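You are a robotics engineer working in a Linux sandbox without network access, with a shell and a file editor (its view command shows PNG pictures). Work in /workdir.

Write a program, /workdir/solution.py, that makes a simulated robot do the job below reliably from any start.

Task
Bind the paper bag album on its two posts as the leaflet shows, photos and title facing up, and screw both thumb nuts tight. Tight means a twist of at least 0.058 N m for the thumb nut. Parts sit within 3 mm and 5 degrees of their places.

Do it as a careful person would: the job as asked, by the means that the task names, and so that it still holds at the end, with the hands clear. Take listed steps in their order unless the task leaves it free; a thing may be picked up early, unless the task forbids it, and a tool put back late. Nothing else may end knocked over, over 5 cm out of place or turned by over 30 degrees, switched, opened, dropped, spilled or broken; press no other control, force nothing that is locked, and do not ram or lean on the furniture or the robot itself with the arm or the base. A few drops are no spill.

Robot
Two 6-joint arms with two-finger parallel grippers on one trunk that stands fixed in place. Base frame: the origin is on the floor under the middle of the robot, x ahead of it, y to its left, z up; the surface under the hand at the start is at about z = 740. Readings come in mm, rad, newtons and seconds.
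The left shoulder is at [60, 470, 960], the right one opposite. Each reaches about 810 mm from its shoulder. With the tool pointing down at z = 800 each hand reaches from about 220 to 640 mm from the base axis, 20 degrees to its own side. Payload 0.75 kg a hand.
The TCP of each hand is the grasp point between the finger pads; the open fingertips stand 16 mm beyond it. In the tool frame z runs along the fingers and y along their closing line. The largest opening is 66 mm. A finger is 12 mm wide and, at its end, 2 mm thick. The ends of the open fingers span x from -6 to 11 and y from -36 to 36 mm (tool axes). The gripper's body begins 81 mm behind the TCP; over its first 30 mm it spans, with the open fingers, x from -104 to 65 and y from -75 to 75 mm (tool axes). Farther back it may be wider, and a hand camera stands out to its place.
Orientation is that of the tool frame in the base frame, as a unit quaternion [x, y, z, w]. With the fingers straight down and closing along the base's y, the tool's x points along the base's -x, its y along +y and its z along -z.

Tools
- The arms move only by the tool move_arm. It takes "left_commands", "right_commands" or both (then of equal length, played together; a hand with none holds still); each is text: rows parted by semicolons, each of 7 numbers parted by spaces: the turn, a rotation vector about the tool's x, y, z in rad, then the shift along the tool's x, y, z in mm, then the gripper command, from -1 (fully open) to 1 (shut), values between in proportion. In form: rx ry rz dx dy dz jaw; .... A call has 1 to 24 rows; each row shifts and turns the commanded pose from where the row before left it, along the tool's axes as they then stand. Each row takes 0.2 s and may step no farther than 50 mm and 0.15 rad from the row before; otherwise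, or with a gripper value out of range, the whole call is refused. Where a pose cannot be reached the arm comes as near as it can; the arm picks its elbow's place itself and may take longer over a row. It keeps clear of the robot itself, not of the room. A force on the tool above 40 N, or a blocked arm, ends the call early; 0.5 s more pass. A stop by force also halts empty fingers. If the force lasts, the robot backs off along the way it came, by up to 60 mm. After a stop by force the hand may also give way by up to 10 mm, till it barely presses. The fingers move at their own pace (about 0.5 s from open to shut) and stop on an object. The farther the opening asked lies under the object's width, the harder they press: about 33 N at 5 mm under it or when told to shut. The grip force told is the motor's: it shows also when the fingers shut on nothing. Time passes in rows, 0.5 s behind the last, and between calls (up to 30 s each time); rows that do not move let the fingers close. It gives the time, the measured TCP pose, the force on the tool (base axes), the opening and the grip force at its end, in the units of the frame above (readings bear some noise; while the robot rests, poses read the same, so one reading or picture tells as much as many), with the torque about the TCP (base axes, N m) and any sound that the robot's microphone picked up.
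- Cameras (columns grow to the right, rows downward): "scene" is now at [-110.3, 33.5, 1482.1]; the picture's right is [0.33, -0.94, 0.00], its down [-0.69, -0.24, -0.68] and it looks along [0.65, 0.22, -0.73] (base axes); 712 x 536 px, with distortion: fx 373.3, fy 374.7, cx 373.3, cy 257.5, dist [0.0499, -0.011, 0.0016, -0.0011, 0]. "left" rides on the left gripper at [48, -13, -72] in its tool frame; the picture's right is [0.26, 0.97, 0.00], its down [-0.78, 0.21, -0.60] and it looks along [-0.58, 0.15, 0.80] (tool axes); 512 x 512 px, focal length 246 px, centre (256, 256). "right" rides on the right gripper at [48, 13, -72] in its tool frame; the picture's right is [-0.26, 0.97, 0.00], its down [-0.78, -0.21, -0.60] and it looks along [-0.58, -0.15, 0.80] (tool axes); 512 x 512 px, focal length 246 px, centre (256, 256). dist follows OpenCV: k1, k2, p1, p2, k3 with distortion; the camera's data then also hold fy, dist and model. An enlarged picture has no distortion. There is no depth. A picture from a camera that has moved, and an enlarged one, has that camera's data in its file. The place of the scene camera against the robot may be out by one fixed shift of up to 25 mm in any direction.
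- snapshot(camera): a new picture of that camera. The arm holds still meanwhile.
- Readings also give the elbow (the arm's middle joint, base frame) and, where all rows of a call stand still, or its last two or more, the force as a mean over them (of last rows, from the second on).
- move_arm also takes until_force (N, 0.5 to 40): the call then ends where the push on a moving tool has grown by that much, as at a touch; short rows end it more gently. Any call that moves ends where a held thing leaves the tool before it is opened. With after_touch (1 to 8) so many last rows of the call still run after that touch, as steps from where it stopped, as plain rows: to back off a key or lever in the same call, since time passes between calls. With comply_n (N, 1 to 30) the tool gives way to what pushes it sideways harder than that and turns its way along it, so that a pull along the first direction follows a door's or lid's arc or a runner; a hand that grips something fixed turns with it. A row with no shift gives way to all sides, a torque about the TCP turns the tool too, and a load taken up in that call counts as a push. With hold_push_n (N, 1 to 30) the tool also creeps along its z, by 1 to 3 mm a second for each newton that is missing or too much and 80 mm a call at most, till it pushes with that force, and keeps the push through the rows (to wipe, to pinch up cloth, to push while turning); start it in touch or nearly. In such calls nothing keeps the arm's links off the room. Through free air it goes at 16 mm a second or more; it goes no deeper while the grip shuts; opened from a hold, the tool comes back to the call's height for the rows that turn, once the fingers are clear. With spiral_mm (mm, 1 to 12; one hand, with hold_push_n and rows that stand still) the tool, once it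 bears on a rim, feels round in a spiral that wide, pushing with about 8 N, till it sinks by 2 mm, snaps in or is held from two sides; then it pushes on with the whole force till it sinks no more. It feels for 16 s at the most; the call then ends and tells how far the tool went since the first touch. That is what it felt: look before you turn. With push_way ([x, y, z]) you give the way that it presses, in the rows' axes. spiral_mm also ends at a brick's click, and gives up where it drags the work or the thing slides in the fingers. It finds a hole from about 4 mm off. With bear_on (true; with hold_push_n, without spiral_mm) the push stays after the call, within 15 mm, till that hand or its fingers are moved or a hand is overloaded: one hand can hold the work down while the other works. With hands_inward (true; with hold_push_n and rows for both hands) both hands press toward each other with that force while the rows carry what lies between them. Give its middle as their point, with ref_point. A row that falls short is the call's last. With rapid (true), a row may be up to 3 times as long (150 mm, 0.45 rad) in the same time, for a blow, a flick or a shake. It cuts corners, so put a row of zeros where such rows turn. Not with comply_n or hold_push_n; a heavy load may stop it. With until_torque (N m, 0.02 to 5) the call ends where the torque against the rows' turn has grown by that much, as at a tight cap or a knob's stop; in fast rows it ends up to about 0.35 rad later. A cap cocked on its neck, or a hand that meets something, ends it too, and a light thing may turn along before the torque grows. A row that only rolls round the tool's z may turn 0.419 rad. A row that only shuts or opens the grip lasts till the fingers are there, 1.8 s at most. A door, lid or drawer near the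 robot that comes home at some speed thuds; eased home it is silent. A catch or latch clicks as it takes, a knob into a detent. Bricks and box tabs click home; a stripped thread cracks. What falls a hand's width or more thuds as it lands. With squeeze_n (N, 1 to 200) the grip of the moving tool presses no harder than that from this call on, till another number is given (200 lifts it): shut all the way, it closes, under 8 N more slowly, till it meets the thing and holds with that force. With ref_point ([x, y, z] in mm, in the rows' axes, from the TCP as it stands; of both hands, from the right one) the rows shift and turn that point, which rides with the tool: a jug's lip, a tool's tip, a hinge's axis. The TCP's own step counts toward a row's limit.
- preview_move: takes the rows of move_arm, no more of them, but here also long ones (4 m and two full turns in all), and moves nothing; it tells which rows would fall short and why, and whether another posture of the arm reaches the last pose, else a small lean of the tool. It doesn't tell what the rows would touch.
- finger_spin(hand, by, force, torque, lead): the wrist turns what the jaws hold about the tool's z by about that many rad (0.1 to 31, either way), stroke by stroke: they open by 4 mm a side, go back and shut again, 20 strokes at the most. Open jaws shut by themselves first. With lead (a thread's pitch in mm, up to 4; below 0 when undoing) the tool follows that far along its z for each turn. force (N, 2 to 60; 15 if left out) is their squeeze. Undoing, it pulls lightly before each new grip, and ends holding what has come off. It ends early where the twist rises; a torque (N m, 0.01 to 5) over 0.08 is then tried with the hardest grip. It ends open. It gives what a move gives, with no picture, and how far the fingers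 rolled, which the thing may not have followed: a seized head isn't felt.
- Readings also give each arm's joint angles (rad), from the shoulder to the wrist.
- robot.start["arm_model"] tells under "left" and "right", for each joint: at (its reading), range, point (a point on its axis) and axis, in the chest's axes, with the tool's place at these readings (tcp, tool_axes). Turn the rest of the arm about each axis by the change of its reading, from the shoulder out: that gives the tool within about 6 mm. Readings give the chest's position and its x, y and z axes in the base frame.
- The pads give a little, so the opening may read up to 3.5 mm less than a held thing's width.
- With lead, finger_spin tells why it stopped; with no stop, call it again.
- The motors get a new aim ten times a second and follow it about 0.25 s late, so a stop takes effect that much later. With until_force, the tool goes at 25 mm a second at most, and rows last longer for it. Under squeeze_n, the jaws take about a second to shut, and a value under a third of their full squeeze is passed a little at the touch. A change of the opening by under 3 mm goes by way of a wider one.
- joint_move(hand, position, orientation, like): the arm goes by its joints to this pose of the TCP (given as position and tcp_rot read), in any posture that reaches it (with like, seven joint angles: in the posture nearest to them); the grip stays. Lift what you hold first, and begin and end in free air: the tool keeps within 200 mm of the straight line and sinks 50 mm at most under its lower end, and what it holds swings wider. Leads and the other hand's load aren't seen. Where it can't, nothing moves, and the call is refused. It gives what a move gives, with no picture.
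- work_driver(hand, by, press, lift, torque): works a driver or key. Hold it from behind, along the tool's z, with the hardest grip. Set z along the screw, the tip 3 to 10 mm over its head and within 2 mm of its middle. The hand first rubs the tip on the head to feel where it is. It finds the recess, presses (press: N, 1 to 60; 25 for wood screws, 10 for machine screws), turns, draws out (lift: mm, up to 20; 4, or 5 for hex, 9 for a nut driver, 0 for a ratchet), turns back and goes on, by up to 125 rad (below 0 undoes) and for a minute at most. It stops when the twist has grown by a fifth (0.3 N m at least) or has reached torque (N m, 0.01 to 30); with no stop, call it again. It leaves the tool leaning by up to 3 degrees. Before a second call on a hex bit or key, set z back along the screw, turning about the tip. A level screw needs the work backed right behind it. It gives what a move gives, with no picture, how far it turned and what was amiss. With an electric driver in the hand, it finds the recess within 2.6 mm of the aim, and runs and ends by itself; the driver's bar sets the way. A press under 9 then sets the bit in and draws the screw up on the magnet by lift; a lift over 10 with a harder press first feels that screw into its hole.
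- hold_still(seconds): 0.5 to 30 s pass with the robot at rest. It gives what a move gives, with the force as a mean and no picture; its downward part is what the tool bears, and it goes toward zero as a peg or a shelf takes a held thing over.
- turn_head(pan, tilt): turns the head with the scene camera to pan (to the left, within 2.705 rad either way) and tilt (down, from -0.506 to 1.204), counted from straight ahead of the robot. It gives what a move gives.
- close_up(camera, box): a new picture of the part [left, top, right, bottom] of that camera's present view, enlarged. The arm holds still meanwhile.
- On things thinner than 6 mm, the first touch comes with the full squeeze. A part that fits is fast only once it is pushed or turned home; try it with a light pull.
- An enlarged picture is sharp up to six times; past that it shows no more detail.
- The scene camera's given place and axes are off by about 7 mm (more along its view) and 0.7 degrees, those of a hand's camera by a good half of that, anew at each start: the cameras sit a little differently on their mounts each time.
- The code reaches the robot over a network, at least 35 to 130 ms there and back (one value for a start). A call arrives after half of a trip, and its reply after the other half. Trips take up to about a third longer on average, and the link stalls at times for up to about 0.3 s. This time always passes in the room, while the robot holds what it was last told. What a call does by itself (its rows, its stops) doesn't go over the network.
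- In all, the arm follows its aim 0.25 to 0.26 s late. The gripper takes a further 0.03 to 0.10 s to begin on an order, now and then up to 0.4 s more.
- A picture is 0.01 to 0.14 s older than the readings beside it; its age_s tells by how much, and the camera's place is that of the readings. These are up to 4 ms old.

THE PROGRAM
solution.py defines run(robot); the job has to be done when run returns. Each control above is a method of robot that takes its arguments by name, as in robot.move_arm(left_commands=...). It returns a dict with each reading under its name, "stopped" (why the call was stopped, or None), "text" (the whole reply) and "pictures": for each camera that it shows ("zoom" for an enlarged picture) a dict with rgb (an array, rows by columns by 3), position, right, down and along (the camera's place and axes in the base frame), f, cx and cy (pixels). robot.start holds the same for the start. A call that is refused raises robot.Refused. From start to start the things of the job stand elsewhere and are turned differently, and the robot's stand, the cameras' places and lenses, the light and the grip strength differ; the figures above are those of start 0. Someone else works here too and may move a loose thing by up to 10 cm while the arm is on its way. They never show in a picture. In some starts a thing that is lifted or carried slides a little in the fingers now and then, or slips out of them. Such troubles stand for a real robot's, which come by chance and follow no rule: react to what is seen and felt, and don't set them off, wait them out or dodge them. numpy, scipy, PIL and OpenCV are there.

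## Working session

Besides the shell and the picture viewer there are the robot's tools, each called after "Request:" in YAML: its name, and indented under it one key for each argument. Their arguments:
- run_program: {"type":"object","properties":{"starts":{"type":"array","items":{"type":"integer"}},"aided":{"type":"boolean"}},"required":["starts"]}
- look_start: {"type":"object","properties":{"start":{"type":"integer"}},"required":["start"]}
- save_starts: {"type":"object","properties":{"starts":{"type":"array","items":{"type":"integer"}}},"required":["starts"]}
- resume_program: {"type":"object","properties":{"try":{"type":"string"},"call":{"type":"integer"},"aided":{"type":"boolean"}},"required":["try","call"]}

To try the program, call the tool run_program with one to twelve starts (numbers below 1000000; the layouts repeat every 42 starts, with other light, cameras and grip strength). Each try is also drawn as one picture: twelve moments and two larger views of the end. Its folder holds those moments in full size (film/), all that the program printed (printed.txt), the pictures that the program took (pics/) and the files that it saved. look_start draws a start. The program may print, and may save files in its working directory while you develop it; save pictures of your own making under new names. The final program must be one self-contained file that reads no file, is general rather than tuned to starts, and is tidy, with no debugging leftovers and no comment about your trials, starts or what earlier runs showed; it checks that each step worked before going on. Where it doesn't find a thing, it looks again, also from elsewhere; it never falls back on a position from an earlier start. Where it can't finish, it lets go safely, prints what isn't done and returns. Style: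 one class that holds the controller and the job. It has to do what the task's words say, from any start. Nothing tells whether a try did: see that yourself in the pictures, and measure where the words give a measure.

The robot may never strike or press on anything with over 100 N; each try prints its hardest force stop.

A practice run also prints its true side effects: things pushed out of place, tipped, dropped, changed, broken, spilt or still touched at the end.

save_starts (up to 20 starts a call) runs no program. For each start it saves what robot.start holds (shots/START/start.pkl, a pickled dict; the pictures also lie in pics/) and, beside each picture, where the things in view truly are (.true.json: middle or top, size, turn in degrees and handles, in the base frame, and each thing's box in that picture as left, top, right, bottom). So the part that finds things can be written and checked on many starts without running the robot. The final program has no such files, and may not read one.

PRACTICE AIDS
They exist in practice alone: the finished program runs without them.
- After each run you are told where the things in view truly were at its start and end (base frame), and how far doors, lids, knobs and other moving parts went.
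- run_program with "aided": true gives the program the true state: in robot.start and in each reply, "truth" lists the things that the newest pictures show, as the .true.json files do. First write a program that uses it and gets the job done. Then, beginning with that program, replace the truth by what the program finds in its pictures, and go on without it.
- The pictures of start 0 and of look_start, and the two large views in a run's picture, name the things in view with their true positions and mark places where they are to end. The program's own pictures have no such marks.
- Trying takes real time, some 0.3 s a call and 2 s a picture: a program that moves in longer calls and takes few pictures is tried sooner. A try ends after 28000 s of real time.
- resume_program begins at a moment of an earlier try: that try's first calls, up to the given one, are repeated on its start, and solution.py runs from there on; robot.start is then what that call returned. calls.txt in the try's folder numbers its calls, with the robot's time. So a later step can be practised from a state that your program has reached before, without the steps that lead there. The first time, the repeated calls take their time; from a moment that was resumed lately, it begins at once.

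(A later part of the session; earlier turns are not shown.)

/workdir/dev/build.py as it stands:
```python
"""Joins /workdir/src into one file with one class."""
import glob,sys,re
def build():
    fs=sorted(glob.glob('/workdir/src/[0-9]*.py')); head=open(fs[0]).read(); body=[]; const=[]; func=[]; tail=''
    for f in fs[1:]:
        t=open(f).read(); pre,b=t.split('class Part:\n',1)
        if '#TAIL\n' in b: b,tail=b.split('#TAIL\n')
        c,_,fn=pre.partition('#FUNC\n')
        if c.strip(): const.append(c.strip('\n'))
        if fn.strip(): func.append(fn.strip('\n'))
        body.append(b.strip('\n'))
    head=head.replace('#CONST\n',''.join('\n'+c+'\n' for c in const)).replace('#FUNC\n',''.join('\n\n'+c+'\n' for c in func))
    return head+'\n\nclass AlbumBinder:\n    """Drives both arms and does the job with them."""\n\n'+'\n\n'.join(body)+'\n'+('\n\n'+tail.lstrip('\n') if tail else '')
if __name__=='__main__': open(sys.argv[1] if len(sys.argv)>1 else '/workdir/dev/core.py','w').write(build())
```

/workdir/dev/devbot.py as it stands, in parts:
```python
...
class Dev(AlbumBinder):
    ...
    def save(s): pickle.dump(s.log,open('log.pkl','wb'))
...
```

Request:
run_program:
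  starts: [632,638,642,643,645,647,648,655,657,659,664,667]

```text
start 632: the program ran to its end; ended at 1227 s after 654 calls; force stops 0; side effects: none; picture: runs/043_start632/film.png
truly, at the start (base frame, mm): paper bag page middle [471.0, -105.0, 819.0], turned -180.0 degrees; spacer strip middle [283.0, 202.0, 760.0], turned -172.0 degrees; paper bag page middle [297.0, -105.0, 819.0], turned -180.0 degrees; spacer strip middle [470.0, 342.0, 770.0], turned -90.0 degrees; paper bag page middle [413.0, -105.0, 819.0], turned -180.0 degrees; spacer strip middle [510.0, 229.0, 760.0], turned 88.0 degrees; paper bag page middle [355.0, -105.0, 819.0], turned -180.0 degrees; spacer strip middle [319.0, 429.0, 760.0], turned 92.0 degrees; floral front cover middle [532.0, -105.0, 822.0], turned -18.0 degrees; thumb nut middle [553.0, 389.0, 765.0], turned 135.0 degrees; thumb nut middle [342.0, 128.0, 765.0], turned -147.0 degrees; post-bound back cover middle [455.0, 130.0, 826.0], turned -90.0 degrees; binding project board middle [415.0, 130.0, 774.0], turned -90.0 degrees
truly, at the end (base frame, mm): paper bag page middle [457.0, 130.0, 810.0], turned -90.0 degrees; spacer strip middle [457.0, 182.0, 812.0], turned 90.0 degrees; paper bag page middle [457.0, 130.0, 818.0], turned -90.0 degrees; spacer strip middle [458.0, 182.0, 820.0], turned 90.0 degrees; paper bag page middle [457.0, 130.0, 826.0], turned -91.0 degrees; paper bag page middle [457.0, 130.0, 834.0], turned -90.0 degrees; spacer strip middle [457.0, 181.0, 828.0], turned -90.0 degrees; floral front cover middle [457.0, 130.0, 840.0], turned -90.0 degrees; thumb nut middle [422.0, 182.0, 848.0], turned 120.0 degrees; thumb nut middle [492.0, 181.0, 848.0], turned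 -67.0 degrees; cloth middle [624.0, 633.0, 746.0], its own corners [[486.0, 735.0, 743.0], [485.0, 528.0, 745.0], [775.0, 553.0, 741.0], [761.0, 692.0, 741.0]], 59% lying open

start 638: the program ran to its end; ended at 1302 s after 673 calls; force stops 0; side effects: none; picture: runs/043_start638/film.png
truly, at the start (base frame, mm): paper bag page middle [521.0, -155.0, 819.0], turned -180.0 degrees; spacer strip middle [373.0, 37.0, 760.0], turned -138.0 degrees; paper bag page middle [347.0, -155.0, 819.0], turned -180.0 degrees; spacer strip middle [430.0, 252.0, 760.0], turned -175.0 degrees; paper bag page middle [463.0, -155.0, 819.0], turned -180.0 degrees; spacer strip middle [325.0, 191.0, 760.0], turned -28.0 degrees; paper bag page middle [405.0, -155.0, 819.0], turned -180.0 degrees; spacer strip middle [580.0, 225.0, 760.0], turned 161.0 degrees; floral front cover middle [582.0, -155.0, 822.0], turned -18.0 degrees; thumb nut middle [466.0, -9.0, 765.0], turned 21.0 degrees; thumb nut middle [616.0, 403.0, 765.0], turned 107.0 degrees; post-bound back cover middle [505.0, 80.0, 826.0], turned -90.0 degrees; binding project board middle [465.0, 80.0, 774.0], turned -90.0 degrees
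truly, at the end (base frame, mm): paper bag page middle [506.0, 79.0, 810.0], turned -90.0 degrees; spacer strip middle [507.0, 132.0, 828.0], turned 90.0 degrees; paper bag page middle [507.0, 80.0, 818.0], turned -90.0 degrees; spacer strip middle [507.0, 132.0, 820.0], turned -90.0 degrees; paper bag page middle [506.0, 80.0, 826.0], turned -90.0 degrees; spacer strip middle [507.0, 131.0, 812.0], turned -90.0 degrees; paper bag page middle [506.0, 80.0, 834.0], turned -90.0 degrees; floral front cover middle [505.0, 80.0, 840.0], turned -90.0 degrees; thumb nut middle [471.0, 131.0, 848.0], turned 95.0 degrees; thumb nut middle [541.0, 131.0, 848.0], turned 176.0 degrees

start 642: the program ran to its end; ended at 1265 s after 655 calls; force stops 0; side effects: none; picture: runs/043_start642/film.png
truly, at the start (base frame, mm): paper bag page middle [521.0, -55.0, 819.0], turned -180.0 degrees; spacer strip middle [538.0, 293.0, 760.0], turned -110.0 degrees; paper bag page middle [347.0, -55.0, 819.0], turned -180.0 degrees; spacer strip middle [339.0, 162.0, 760.0], turned 41.0 degrees; paper bag page middle [463.0, -55.0, 819.0], turned -180.0 degrees; spacer strip middle [520.0, 439.0, 770.0], turned -90.0 degrees; paper bag page middle [405.0, -55.0, 819.0], turned -180.0 degrees; spacer strip middle [401.0, 476.0, 760.0], turned -85.0 degrees; floral front cover middle [582.0, -55.0, 822.0], turned -18.0 degrees; thumb nut middle [497.0, 474.0, 765.0], turned 92.0 degrees; thumb nut middle [641.0, 269.0, 747.0], turned -55.0 degrees; post-bound back cover middle [505.0, 180.0, 826.0], turned -90.0 degrees; binding project board middle [465.0, 180.0, 774.0], turned -90.0 degrees
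truly, at the end (base frame, mm): paper bag page middle [506.0, 179.0, 810.0], turned -90.0 degrees; paper bag page middle [506.0, 180.0, 818.0], turned -90.0 degrees; spacer strip middle [507.0, 232.0, 812.0], turned -90.0 degrees; paper bag page middle [506.0, 180.0, 826.0], turned -91.0 degrees; spacer strip middle [507.0, 231.0, 820.0], turned 89.0 degrees; paper bag page middle [506.0, 180.0, 834.0], turned -91.0 degrees; spacer strip middle [507.0, 231.0, 828.0], turned 89.0 degrees; floral front cover middle [507.0, 181.0, 840.0], turned -90.0 degrees; thumb nut middle [541.0, 232.0, 848.0], turned 151.0 degrees; thumb nut middle [471.0, 232.0, 848.0], turned 168.0 degrees; post-bound back cover middle [506.0, 180.0, 826.0], turned -90.0 degrees

start 643: the program ran to its end; ended at 1229 s after 638 calls; force stops 0; side effects: none; picture: runs/043_start643/film.png
truly, at the start (base frame, mm): paper bag page middle [521.0, -205.0, 819.0], turned -180.0 degrees; spacer strip middle [328.0, 257.0, 760.0], turned 23.0 degrees; paper bag page middle [347.0, -205.0, 819.0], turned -180.0 degrees; spacer strip middle [493.0, 157.0, 760.0], turned -71.0 degrees; paper bag page middle [463.0, -205.0, 819.0], turned -180.0 degrees; spacer strip middle [371.0, -13.0, 760.0], turned -6.0 degrees; paper bag page middle [405.0, -205.0, 819.0], turned -180.0 degrees; spacer strip middle [358.0, 138.0, 760.0], turned 52.0 degrees; floral front cover middle [582.0, -205.0, 822.0], turned -17.0 degrees; thumb nut middle [570.0, 150.0, 765.0], turned -97.0 degrees; thumb nut middle [487.0, 307.0, 765.0], turned -37.0 degrees; post-bound back cover middle [505.0, 30.0, 826.0], turned -90.0 degrees; binding project board middle [465.0, 30.0, 774.0], turned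 -90.0 degrees
truly, at the end (base frame, mm): paper bag page middle [506.0, 30.0, 810.0], turned -90.0 degrees; spacer strip middle [506.0, 81.0, 820.0], turned -89.0 degrees; paper bag page middle [507.0, 29.0, 818.0], turned -89.0 degrees; spacer strip middle [506.0, 82.0, 828.0], turned -89.0 degrees; paper bag page middle [507.0, 30.0, 826.0], turned -89.0 degrees; spacer strip middle [506.0, 82.0, 812.0], turned 90.0 degrees; paper bag page middle [506.0, 30.0, 834.0], turned -90.0 degrees; floral front cover middle [505.0, 30.0, 840.0], turned -90.0 degrees; thumb nut middle [540.0, 81.0, 848.0], turned 94.0 degrees; thumb nut middle [470.0, 81.0, 848.0], turned 150.0 degrees; cloth middle [674.0, 533.0, 746.0], its own corners [[536.0, 635.0, 743.0], [535.0, 428.0, 745.0], [825.0, 453.0, 741.0], [812.0, 591.0, 741.0]], 59% lying open

start 645: the program ran to its end; ended at 1305 s after 684 calls; force stops 0; side effects: none; picture: runs/043_start645/film.png
truly, at the start (base frame, mm): paper bag page middle [521.0, -155.0, 819.0], turned -180.0 degrees; spacer strip middle [420.0, 246.0, 760.0], turned -14.0 degrees; paper bag page middle [347.0, -155.0, 819.0], turned -180.0 degrees; spacer strip middle [520.0, 292.0, 770.0], turned -90.0 degrees; paper bag page middle [463.0, -155.0, 819.0], turned -180.0 degrees; spacer strip middle [358.0, 261.0, 760.0], turned -8.0 degrees; paper bag page middle [405.0, -155.0, 819.0], turned -180.0 degrees; spacer strip middle [588.0, 215.0, 760.0], turned 88.0 degrees; floral front cover middle [582.0, -155.0, 822.0], turned -22.0 degrees; thumb nut middle [467.0, -31.0, 765.0], turned -134.0 degrees; thumb nut middle [376.0, 153.0, 765.0], turned 114.0 degrees; post-bound back cover middle [505.0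, 80.0, 826.0], turned -90.0 degrees; binding project board middle [465.0, 80.0, 774.0], turned -90.0 degrees
truly, at the end (base frame, mm): paper bag page middle [505.0, 80.0, 810.0], turned -91.0 degrees; spacer strip middle [506.0, 132.0, 812.0], turned -90.0 degrees; paper bag page middle [505.0, 80.0, 818.0], turned -90.0 degrees; spacer strip middle [507.0, 132.0, 828.0], turned -90.0 degrees; paper bag page middle [505.0, 80.0, 826.0], turned -90.0 degrees; spacer strip middle [506.0, 131.0, 820.0], turned -91.0 degrees; paper bag page middle [505.0, 80.0, 834.0], turned -90.0 degrees; floral front cover middle [505.0, 81.0, 840.0], turned -90.0 degrees; thumb nut middle [471.0, 132.0, 848.0], turned -134.0 degrees; thumb nut middle [541.0, 132.0, 848.0], turned 142.0 degrees

start 647: the program ran to its end; ended at 1342 s after 673 calls; force stops 0; side effects: none; picture: runs/043_start647/film.png
truly, at the start (base frame, mm): paper bag page middle [471.0, -305.0, 819.0], turned -180.0 degrees; spacer strip middle [470.0, 95.0, 770.0], turned -90.0 degrees; paper bag page middle [297.0, -305.0, 819.0], turned -180.0 degrees; spacer strip middle [276.0, 170.0, 760.0], turned -174.0 degrees; paper bag page middle [413.0, -305.0, 819.0], turned -180.0 degrees; spacer strip middle [339.0, 60.0, 760.0], turned -72.0 degrees; paper bag page middle [355.0, -305.0, 819.0], turned -180.0 degrees; spacer strip middle [470.0, 236.0, 770.0], turned -90.0 degrees; floral front cover middle [532.0, -305.0, 822.0], turned -17.0 degrees; thumb nut middle [504.0, 19.0, 765.0], turned 159.0 degrees; cloth middle [624.0, 433.0, 746.0], its own corners [[486.0, 535.0, 743.0], [485.0, 328.0, 745.0], [775.0, 353.0, 741.0], [762.0, 491.0, 741.0]], 59% lying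 open
truly, at the end (base frame, mm): paper bag page middle [455.0, -69.0, 810.0], turned -90.0 degrees; spacer strip middle [455.0, -17.0, 820.0], turned -89.0 degrees; paper bag page middle [456.0, -69.0, 818.0], turned -89.0 degrees; spacer strip middle [455.0, -17.0, 828.0], turned 90.0 degrees; paper bag page middle [455.0, -69.0, 826.0], turned -90.0 degrees; spacer strip middle [455.0, -17.0, 812.0], turned -90.0 degrees; paper bag page middle [455.0, -69.0, 834.0], turned -90.0 degrees; spacer strip middle [455.0, -17.0, 836.0], turned 90.0 degrees; floral front cover middle [456.0, -70.0, 840.0], turned -89.0 degrees; thumb nut middle [421.0, -18.0, 848.0], turned 143.0 degrees; thumb nut middle [491.0, -17.0, 848.0], turned 26.0 degrees; cloth middle [624.0, 433.0, 746.0], its own corners [[486.0, 535.0, 743.0], [485.0, 328.0, 745.0], [775.0, 353.0, 741.0], [762.0, 491.0, 741.0]], 59% lying open

start 648: the program ran to its end; ended at 1320 s after 690 calls; force stops 0; side effects: none; picture: runs/043_start648/film.png
truly, at the start (base frame, mm): paper bag page middle [521.0, -255.0, 819.0], turned -180.0 degrees; spacer strip middle [346.0, -44.0, 760.0], turned 124.0 degrees; paper bag page middle [347.0, -255.0, 819.0], turned -180.0 degrees; spacer strip middle [376.0, 86.0, 760.0], turned 146.0 degrees; paper bag page middle [463.0, -255.0, 819.0], turned -180.0 degrees; spacer strip middle [383.0, 294.0, 760.0], turned 101.0 degrees; paper bag page middle [405.0, -255.0, 819.0], turned -180.0 degrees; spacer strip middle [549.0, 255.0, 760.0], turned 5.0 degrees; floral front cover middle [582.0, -255.0, 822.0], turned -18.0 degrees; thumb nut middle [543.0, 98.0, 765.0], turned -1.0 degrees; thumb nut middle [455.0, 207.0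, 765.0], turned 65.0 degrees; post-bound back cover middle [505.0, -20.0, 826.0], turned -90.0 degrees; binding project board middle [465.0, -20.0, 774.0], turned -90.0 degrees
truly, at the end (base frame, mm): paper bag page middle [506.0, -21.0, 810.0], turned -90.0 degrees; paper bag page middle [505.0, -21.0, 818.0], turned -91.0 degrees; spacer strip middle [506.0, 31.0, 812.0], turned 90.0 degrees; paper bag page middle [506.0, -21.0, 826.0], turned -90.0 degrees; spacer strip middle [506.0, 31.0, 820.0], turned -91.0 degrees; paper bag page middle [506.0, -21.0, 834.0], turned -90.0 degrees; spacer strip middle [506.0, 31.0, 828.0], turned 90.0 degrees; floral front cover middle [508.0, -21.0, 840.0], turned -89.0 degrees; thumb nut middle [471.0, 31.0, 848.0], turned 91.0 degrees; thumb nut middle [541.0, 31.0, 848.0], turned -25.0 degrees; cloth middle [674.0, 483.0, 746.0], its own corners [[536.0, 585.0, 743.0], [535.0, 378.0, 745.0], [825.0, 403.0, 741.0], [812.0, 541.0, 741.0]], 59% lying open

start 655: the program ran to its end; ended at 1253 s after 656 calls; force stops 0; side effects: none; picture: runs/043_start655/film.png
truly, at the start (base frame, mm): paper bag page middle [521.0, -205.0, 819.0], turned -180.0 degrees; spacer strip middle [391.0, 79.0, 760.0], turned -42.0 degrees; paper bag page middle [347.0, -205.0, 819.0], turned -180.0 degrees; spacer strip middle [520.0, 242.0, 770.0], turned -90.0 degrees; paper bag page middle [463.0, -205.0, 819.0], turned -180.0 degrees; spacer strip middle [520.0, 289.0, 770.0], turned -90.0 degrees; paper bag page middle [405.0, -205.0, 819.0], turned -180.0 degrees; spacer strip middle [353.0, 216.0, 760.0], turned -5.0 degrees; floral front cover middle [582.0, -205.0, 822.0], turned -22.0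 degrees; thumb nut middle [501.0, 382.0, 748.0], turned 0.0 degrees; thumb nut middle [440.0, -60.0, 765.0], turned -49.0 degrees; post-bound back cover middle [505.0, 30.0, 826.0], turned -90.0 degrees; binding project board middle [465.0, 30.0, 774.0], turned -90.0 degrees
truly, at the end (base frame, mm): paper bag page middle [506.0, 29.0, 810.0], turned -89.0 degrees; spacer strip middle [505.0, 81.0, 812.0], turned -90.0 degrees; paper bag page middle [505.0, 30.0, 818.0], turned -90.0 degrees; spacer strip middle [506.0, 81.0, 828.0], turned -89.0 degrees; paper bag page middle [506.0, 29.0, 826.0], turned -89.0 degrees; paper bag page middle [505.0, 30.0, 834.0], turned -90.0 degrees; spacer strip middle [506.0, 81.0, 820.0], turned -89.0 degrees; floral front cover middle [504.0, 30.0, 840.0], turned -91.0 degrees; thumb nut middle [540.0, 81.0, 848.0], turned -44.0 degrees; thumb nut middle [470.0, 81.0, 848.0], turned -34.0 degrees

start 657: the program ran to its end; ended at 1449 s after 753 calls; force stops 0; side effects: none; picture: runs/043_start657/film.png
truly, at the start (base frame, mm): paper bag page middle [521.0, -155.0, 819.0], turned -180.0 degrees; spacer strip middle [441.0, 342.0, 760.0], turned 176.0 degrees; paper bag page middle [347.0, -155.0, 819.0], turned -180.0 degrees; spacer strip middle [610.0, -20.0, 760.0], turned -9.0 degrees; paper bag page middle [463.0, -155.0, 819.0], turned -180.0 degrees; spacer strip middle [518.0, 269.0, 760.0], turned 147.0 degrees; paper bag page middle [405.0, -155.0, 819.0], turned -180.0 degrees; spacer strip middle [337.0, 333.0, 760.0], turned -46.0 degrees; floral front cover middle [582.0, -155.0, 822.0], turned -22.0 degrees; thumb nut middle [344.0, 71.0, 765.0], turned 111.0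 degrees; thumb nut middle [446.0, 167.0, 765.0], turned 67.0 degrees; post-bound back cover middle [505.0, 80.0, 826.0], turned -90.0 degrees; binding project board middle [465.0, 80.0, 774.0], turned -90.0 degrees
truly, at the end (base frame, mm): paper bag page middle [475.0, 66.0, 810.0], turned -95.0 degrees; spacer strip middle [480.0, 119.0, 820.0], turned 85.0 degrees; paper bag page middle [475.0, 67.0, 818.0], turned -95.0 degrees; paper bag page middle [475.0, 67.0, 826.0], turned -95.0 degrees; spacer strip middle [480.0, 119.0, 812.0], turned 86.0 degrees; paper bag page middle [474.0, 67.0, 834.0], turned -95.0 degrees; spacer strip middle [480.0, 118.0, 828.0], turned 85.0 degrees; floral front cover middle [474.0, 67.0, 840.0], turned -95.0 degrees; thumb nut middle [514.0, 115.0, 848.0], turned 148.0 degrees; thumb nut middle [444.0, 121.0, 848.0], turned -160.0 degrees

start 659: the program ran to its end; ended at 1255 s after 652 calls; force stops 0; side effects: none; picture: runs/043_start659/film.png
truly, at the start (base frame, mm): paper bag page middle [521.0, -155.0, 819.0], turned -180.0 degrees; spacer strip middle [412.0, 1.0, 760.0], turned 165.0 degrees; paper bag page middle [347.0, -155.0, 819.0], turned -180.0 degrees; spacer strip middle [404.0, 175.0, 760.0], turned -24.0 degrees; paper bag page middle [463.0, -155.0, 819.0], turned -180.0 degrees; spacer strip middle [412.0, 371.0, 760.0], turned 89.0 degrees; paper bag page middle [405.0, -155.0, 819.0], turned -180.0 degrees; spacer strip middle [334.0, 285.0, 760.0], turned -167.0 degrees; floral front cover middle [582.0, -155.0, 822.0], turned -19.0 degrees; thumb nut middle [404.0, 99.0, 765.0], turned 90.0 degrees; thumb nut middle [541.0, 411.0, 765.0], turned 12.0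 degrees; post-bound back cover middle [505.0, 80.0, 826.0], turned -90.0 degrees; binding project board middle [465.0, 80.0, 774.0], turned -90.0 degrees
truly, at the end (base frame, mm): paper bag page middle [506.0, 80.0, 810.0], turned -90.0 degrees; paper bag page middle [505.0, 80.0, 818.0], turned -90.0 degrees; spacer strip middle [507.0, 132.0, 812.0], turned -90.0 degrees; paper bag page middle [506.0, 80.0, 826.0], turned -90.0 degrees; spacer strip middle [507.0, 132.0, 828.0], turned -90.0 degrees; paper bag page middle [506.0, 81.0, 834.0], turned -90.0 degrees; spacer strip middle [507.0, 131.0, 820.0], turned 90.0 degrees; floral front cover middle [505.0, 80.0, 840.0], turned -91.0 degrees; thumb nut middle [541.0, 132.0, 848.0], turned -150.0 degrees; thumb nut middle [471.0, 132.0, 848.0], turned -86.0 degrees

start 664: the program ran to its end; ended at 1305 s after 670 calls; force stops 0; side effects: none; picture: runs/043_start664/film.png
truly, at the start (base frame, mm): paper bag page middle [521.0, -255.0, 819.0], turned -180.0 degrees; spacer strip middle [376.0, 79.0, 760.0], turned 177.0 degrees; paper bag page middle [347.0, -255.0, 819.0], turned -180.0 degrees; spacer strip middle [375.0, 257.0, 760.0], turned -9.0 degrees; paper bag page middle [463.0, -255.0, 819.0], turned -180.0 degrees; spacer strip middle [439.0, 143.0, 760.0], turned 2.0 degrees; paper bag page middle [405.0, -255.0, 819.0], turned -180.0 degrees; spacer strip middle [544.0, 187.0, 760.0], turned 4.0 degrees; floral front cover middle [582.0, -255.0, 822.0], turned -23.0 degrees; thumb nut middle [303.0, 77.0, 765.0], turned -60.0 degrees; thumb nut middle [476.0, 334.0, 748.0], turned 172.0 degrees; post-bound back cover middle [505.0, -20.0, 826.0],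 turned -90.0 degrees; binding project board middle [465.0, -20.0, 774.0], turned -90.0 degrees
truly, at the end (base frame, mm): paper bag page middle [506.0, -21.0, 810.0], turned -90.0 degrees; spacer strip middle [506.0, 32.0, 812.0], turned -90.0 degrees; paper bag page middle [507.0, -21.0, 818.0], turned -90.0 degrees; paper bag page middle [507.0, -21.0, 826.0], turned -90.0 degrees; spacer strip middle [506.0, 31.0, 820.0], turned 89.0 degrees; paper bag page middle [507.0, -20.0, 834.0], turned -90.0 degrees; spacer strip middle [507.0, 31.0, 828.0], turned 90.0 degrees; floral front cover middle [508.0, -21.0, 840.0], turned -89.0 degrees; thumb nut middle [541.0, 31.0, 848.0], turned 42.0 degrees; thumb nut middle [471.0, 32.0, 848.0], turned 50.0 degrees; cloth middle [674.0, 483.0, 746.0], its own corners [[536.0, 585.0, 743.0], [535.0, 378.0, 745.0], [825.0, 403.0, 741.0], [812.0, 541.0, 741.0]], 59% lying open

start 667: the program ran to its end; ended at 1280 s after 645 calls; force stops 0; side effects: none; picture: runs/043_start667/film.png
truly, at the start (base frame, mm): paper bag page middle [471.0, -155.0, 819.0], turned -180.0 degrees; spacer strip middle [460.0, 221.0, 760.0], turned -24.0 degrees; paper bag page middle [297.0, -155.0, 819.0], turned -180.0 degrees; spacer strip middle [285.0, 355.0, 760.0], turned -26.0 degrees; paper bag page middle [413.0, -155.0, 819.0], turned -180.0 degrees; spacer strip middle [354.0, 189.0, 760.0], turned 5.0 degrees; paper bag page middle [355.0, -155.0, 819.0], turned -180.0 degrees; spacer strip middle [470.0, 386.0, 770.0], turned -90.0 degrees; floral front cover middle [532.0, -155.0, 822.0], turned -22.0 degrees; thumb nut middle [344.0, 64.0, 765.0], turned 26.0 degrees; thumb nut middle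 [596.0, 261.0, 747.0], turned 136.0 degrees; post-bound back cover middle [455.0, 80.0, 826.0], turned -90.0 degrees; binding project board middle [415.0, 80.0, 774.0], turned -90.0 degrees
truly, at the end (base frame, mm): paper bag page middle [457.0, 80.0, 810.0], turned -90.0 degrees; spacer strip middle [457.0, 132.0, 820.0], turned 90.0 degrees; paper bag page middle [458.0, 80.0, 818.0], turned -90.0 degrees; paper bag page middle [459.0, 79.0, 826.0], turned -89.0 degrees; spacer strip middle [457.0, 132.0, 812.0], turned 90.0 degrees; paper bag page middle [456.0, 79.0, 834.0], turned -90.0 degrees; spacer strip middle [457.0, 131.0, 828.0], turned 90.0 degrees; floral front cover middle [457.0, 80.0, 840.0], turned -90.0 degrees; thumb nut middle [492.0, 131.0, 848.0], turned 78.0 degrees; thumb nut middle [422.0, 131.0, 848.0], turned 155.0 degrees; cloth middle [624.0, 583.0, 746.0], its own corners [[486.0, 685.0, 743.0], [485.0, 478.0, 745.0], [775.0, 503.0, 741.0], [762.0, 641.0, 741.0]], 59% lying open
```

```bash
cd /workdir; wc -c runs/043_*/printed.txt | head -13; ls runs/043_start657 runs/043_start657/film; ls runs/043_start657/pics | wc -l; ls runs/043_start657/pics | tail -8; tail -3 runs/043_start657/calls.txt | cut -c1-200; grep -il "crack\|thud" runs/043_*/calls.txt
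```

```text
0 runs/043_start632/printed.txt
0 runs/043_start638/printed.txt
0 runs/043_start642/printed.txt
0 runs/043_start643/printed.txt
0 runs/043_start645/printed.txt
0 runs/043_start647/printed.txt
0 runs/043_start648/printed.txt
0 runs/043_start655/printed.txt
0 runs/043_start657/printed.txt
0 runs/043_start659/printed.txt
0 runs/043_start664/printed.txt
0 runs/043_start667/printed.txt
0 total
runs/043_start657:
calls.txt
film
film.png
pics
printed.txt
solution.py

runs/043_start657/film:
00_0s.png
01_50s.png
02_85s.png
03_142s.png
04_225s.png
05_356s.png
06_492s.png
07_676s.png
08_838s.png
09_1036s.png
10_1214s.png
11_1449s.png
308
656_zoom.json
656_zoom.png
664_left.json
664_left.png
812_left.json
812_left.png
813_zoom.json
813_zoom.png
751 1442.3 s close_up
752 1447.8 s move_arm
753 1448.6 s move_arm
```

View /workdir/runs/043_start657/film.png

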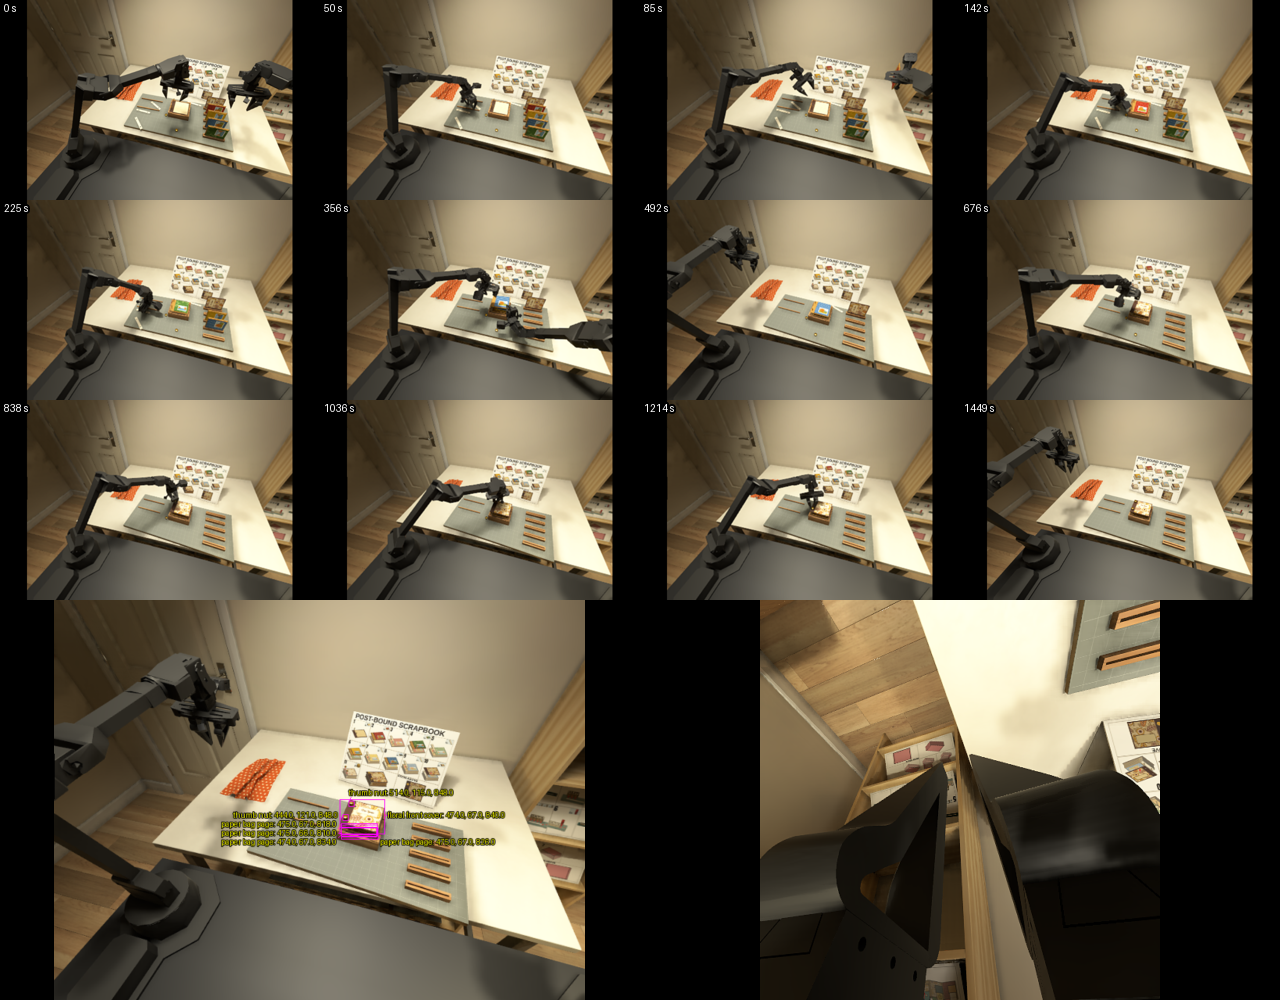

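```bash
cd /workdir; python3 - <<'E'
import glob,json,numpy as np
from PIL import Image,ImageDraw
runs=sorted(glob.glob('runs/043_start*')); W=Image.new('RGB',(1600,1200))
for i,r in enumerate(runs):
    fs=sorted(glob.glob(r+'/pics/*_zoom.png'),key=lambda f:int(f.split('/')[-1].split('_')[0]))
    im=Image.open(fs[-1]).convert('RGB').resize((400,400)); ImageDraw.Draw(im).text((4,4),r[-3:],fill=(0,255,255)); W.paste(im,(i%4*400,i//4*400))
W.save('/tmp/end043.png')
E
```

```text
(no output)
```

View /tmp/end043.png

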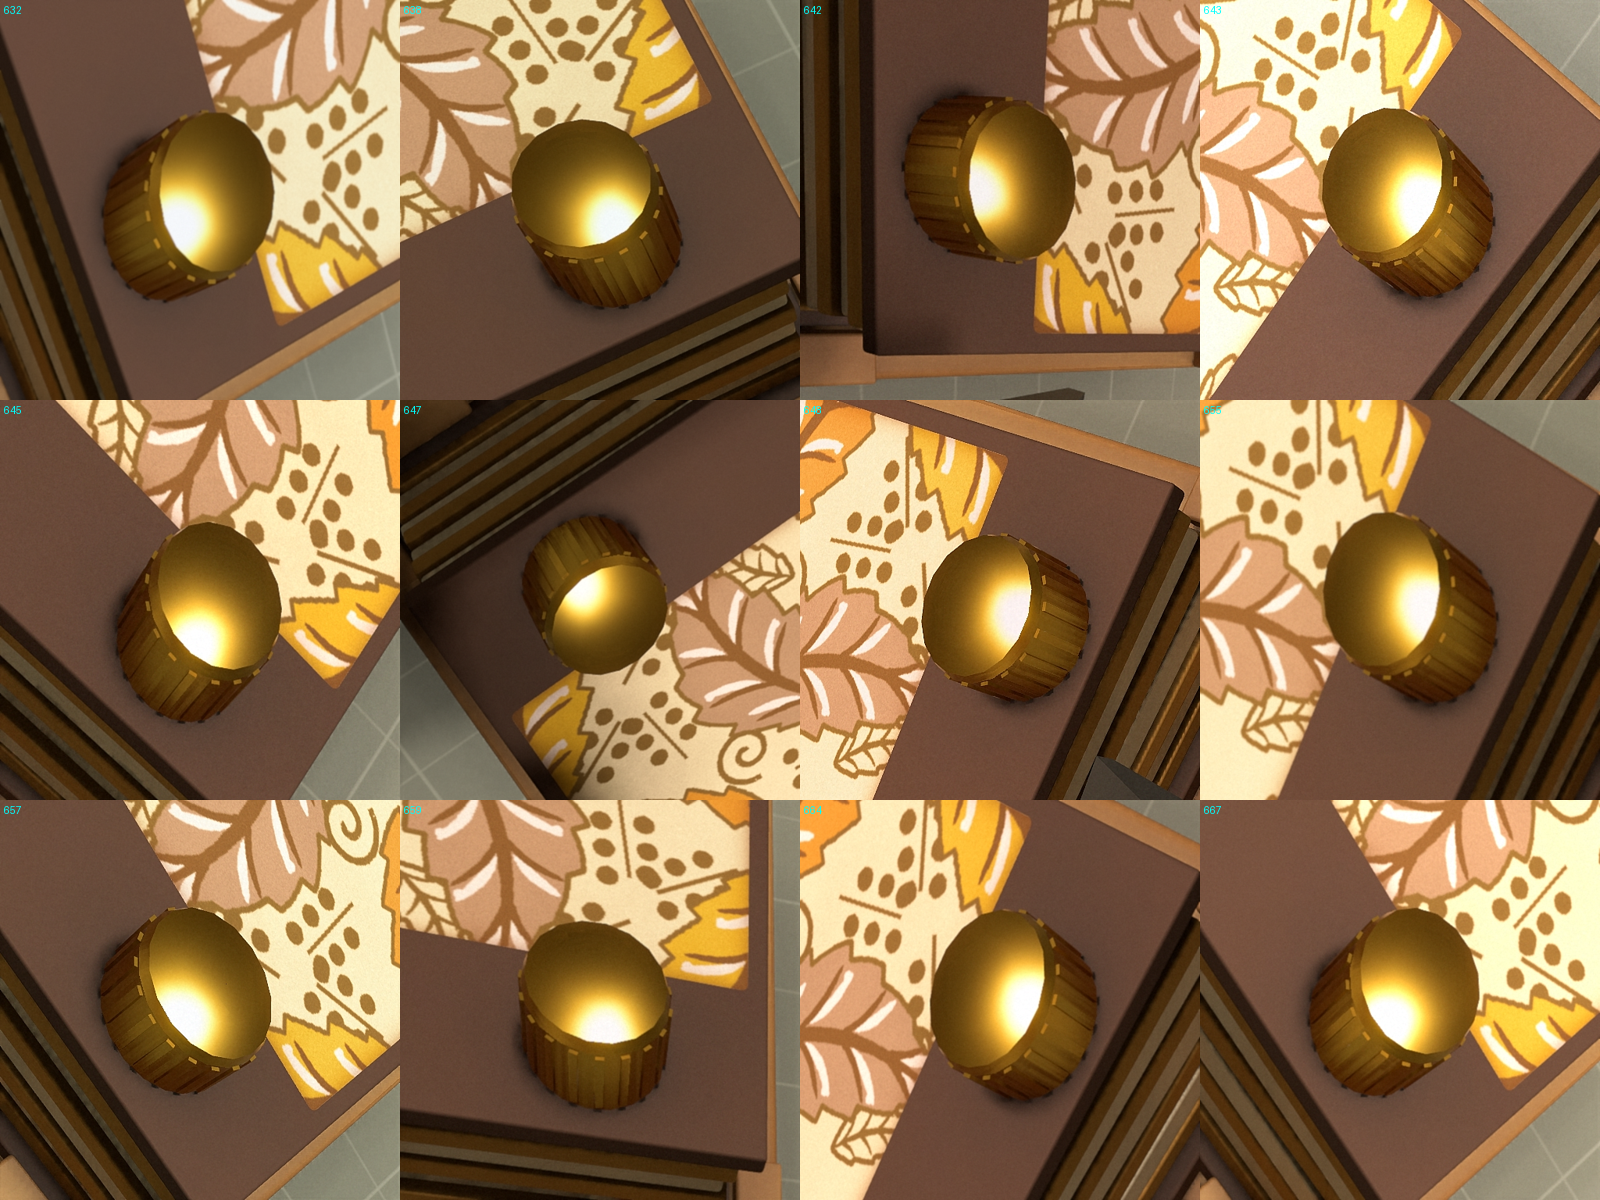

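```bash
cd /workdir; python3 - <<'E'
import glob,json,numpy as np
from PIL import Image,ImageDraw
runs=sorted(glob.glob('runs/043_start*')); W=Image.new('RGB',(1440,480))
for i,r in enumerate(runs):
    num=lambda f:int(f.split('/')[-1].split('_')[0])
    fs=sorted(glob.glob(r+'/pics/*_zoom.png'),key=num); pick=None
    for f in fs:
        a=np.asarray(Image.open(f).convert('RGB').resize((64,64))).astype(int)
        blue=((a[...,2]>a[...,0]+15)&(a[...,2]>100)).mean()
        if blue>.04: pick=f
    im=Image.open(pick).convert('RGB').resize((240,240)); ImageDraw.Draw(im).text((4,4),r[-3:]+' '+str(num(pick)),fill=(255,0,255)); W.paste(im,(i%6*240,i//6*240))
    c=open(r+'/calls.txt').read(); print(r[-3:],'head turns',c.count('turn_head'),'joint_move',c.count('joint_move'),'other text',[l for l in c.split('\n') if len(l.split())>4][:3])
W.save('/tmp/strip043.png')
E
head -5 runs/043_start657/calls.txt
```

```text
632 head turns 0 joint_move 11 other text []
638 head turns 0 joint_move 11 other text []
642 head turns 0 joint_move 11 other text []
643 head turns 0 joint_move 10 other text []
645 head turns 0 joint_move 12 other text []
647 head turns 0 joint_move 12 other text []
648 head turns 0 joint_move 11 other text []
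655 head turns 0 joint_move 11 other text []
657 head turns 0 joint_move 13 other text []
659 head turns 0 joint_move 10 other text []
664 head turns 0 joint_move 11 other text []
667 head turns 0 joint_move 11 other text []
1 0.8 s joint_move
2 1.6 s joint_move
3 5.1 s move_arm
4 7.8 s move_arm
5 7.8 s snapshot
```

View /tmp/strip043.png

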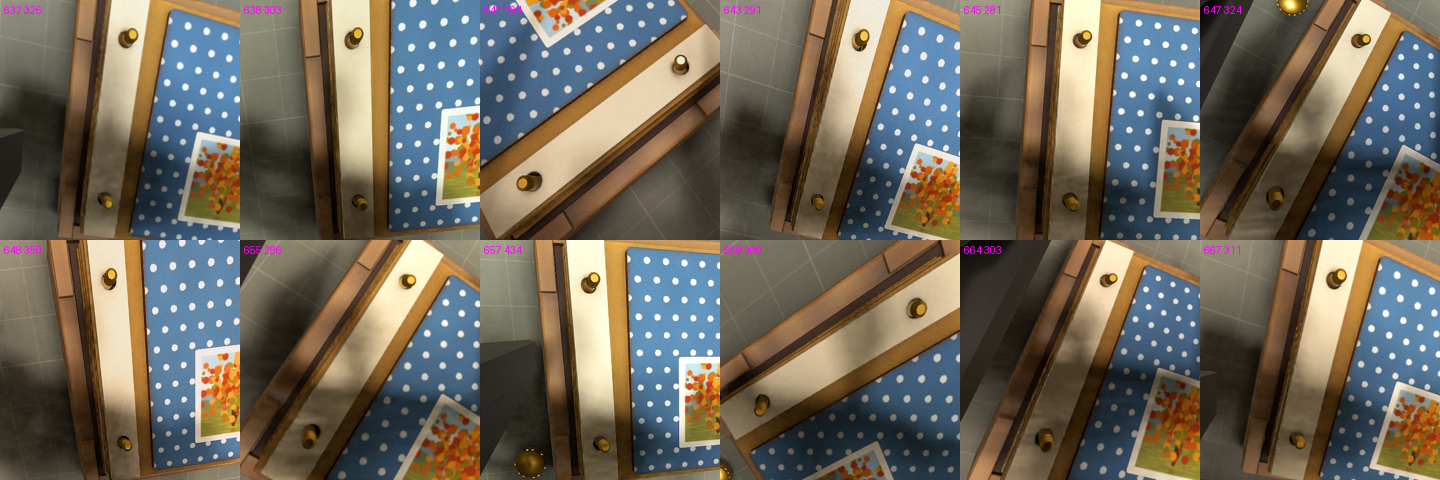

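```bash
cd /workdir; python3 dev/build.py; cmp dev/core.py /tmp/sol_043.py && echo same; cat dev/full.py; cp dev/full.py solution.py
```

```text
same
import sys; sys.path.insert(0,'/workdir/dev')
from devbot import *
def run(robot):
    b=Dev(robot); b.work(); b.scene_zoom([40,0,830],110); b.dump(); b.check('end')
```

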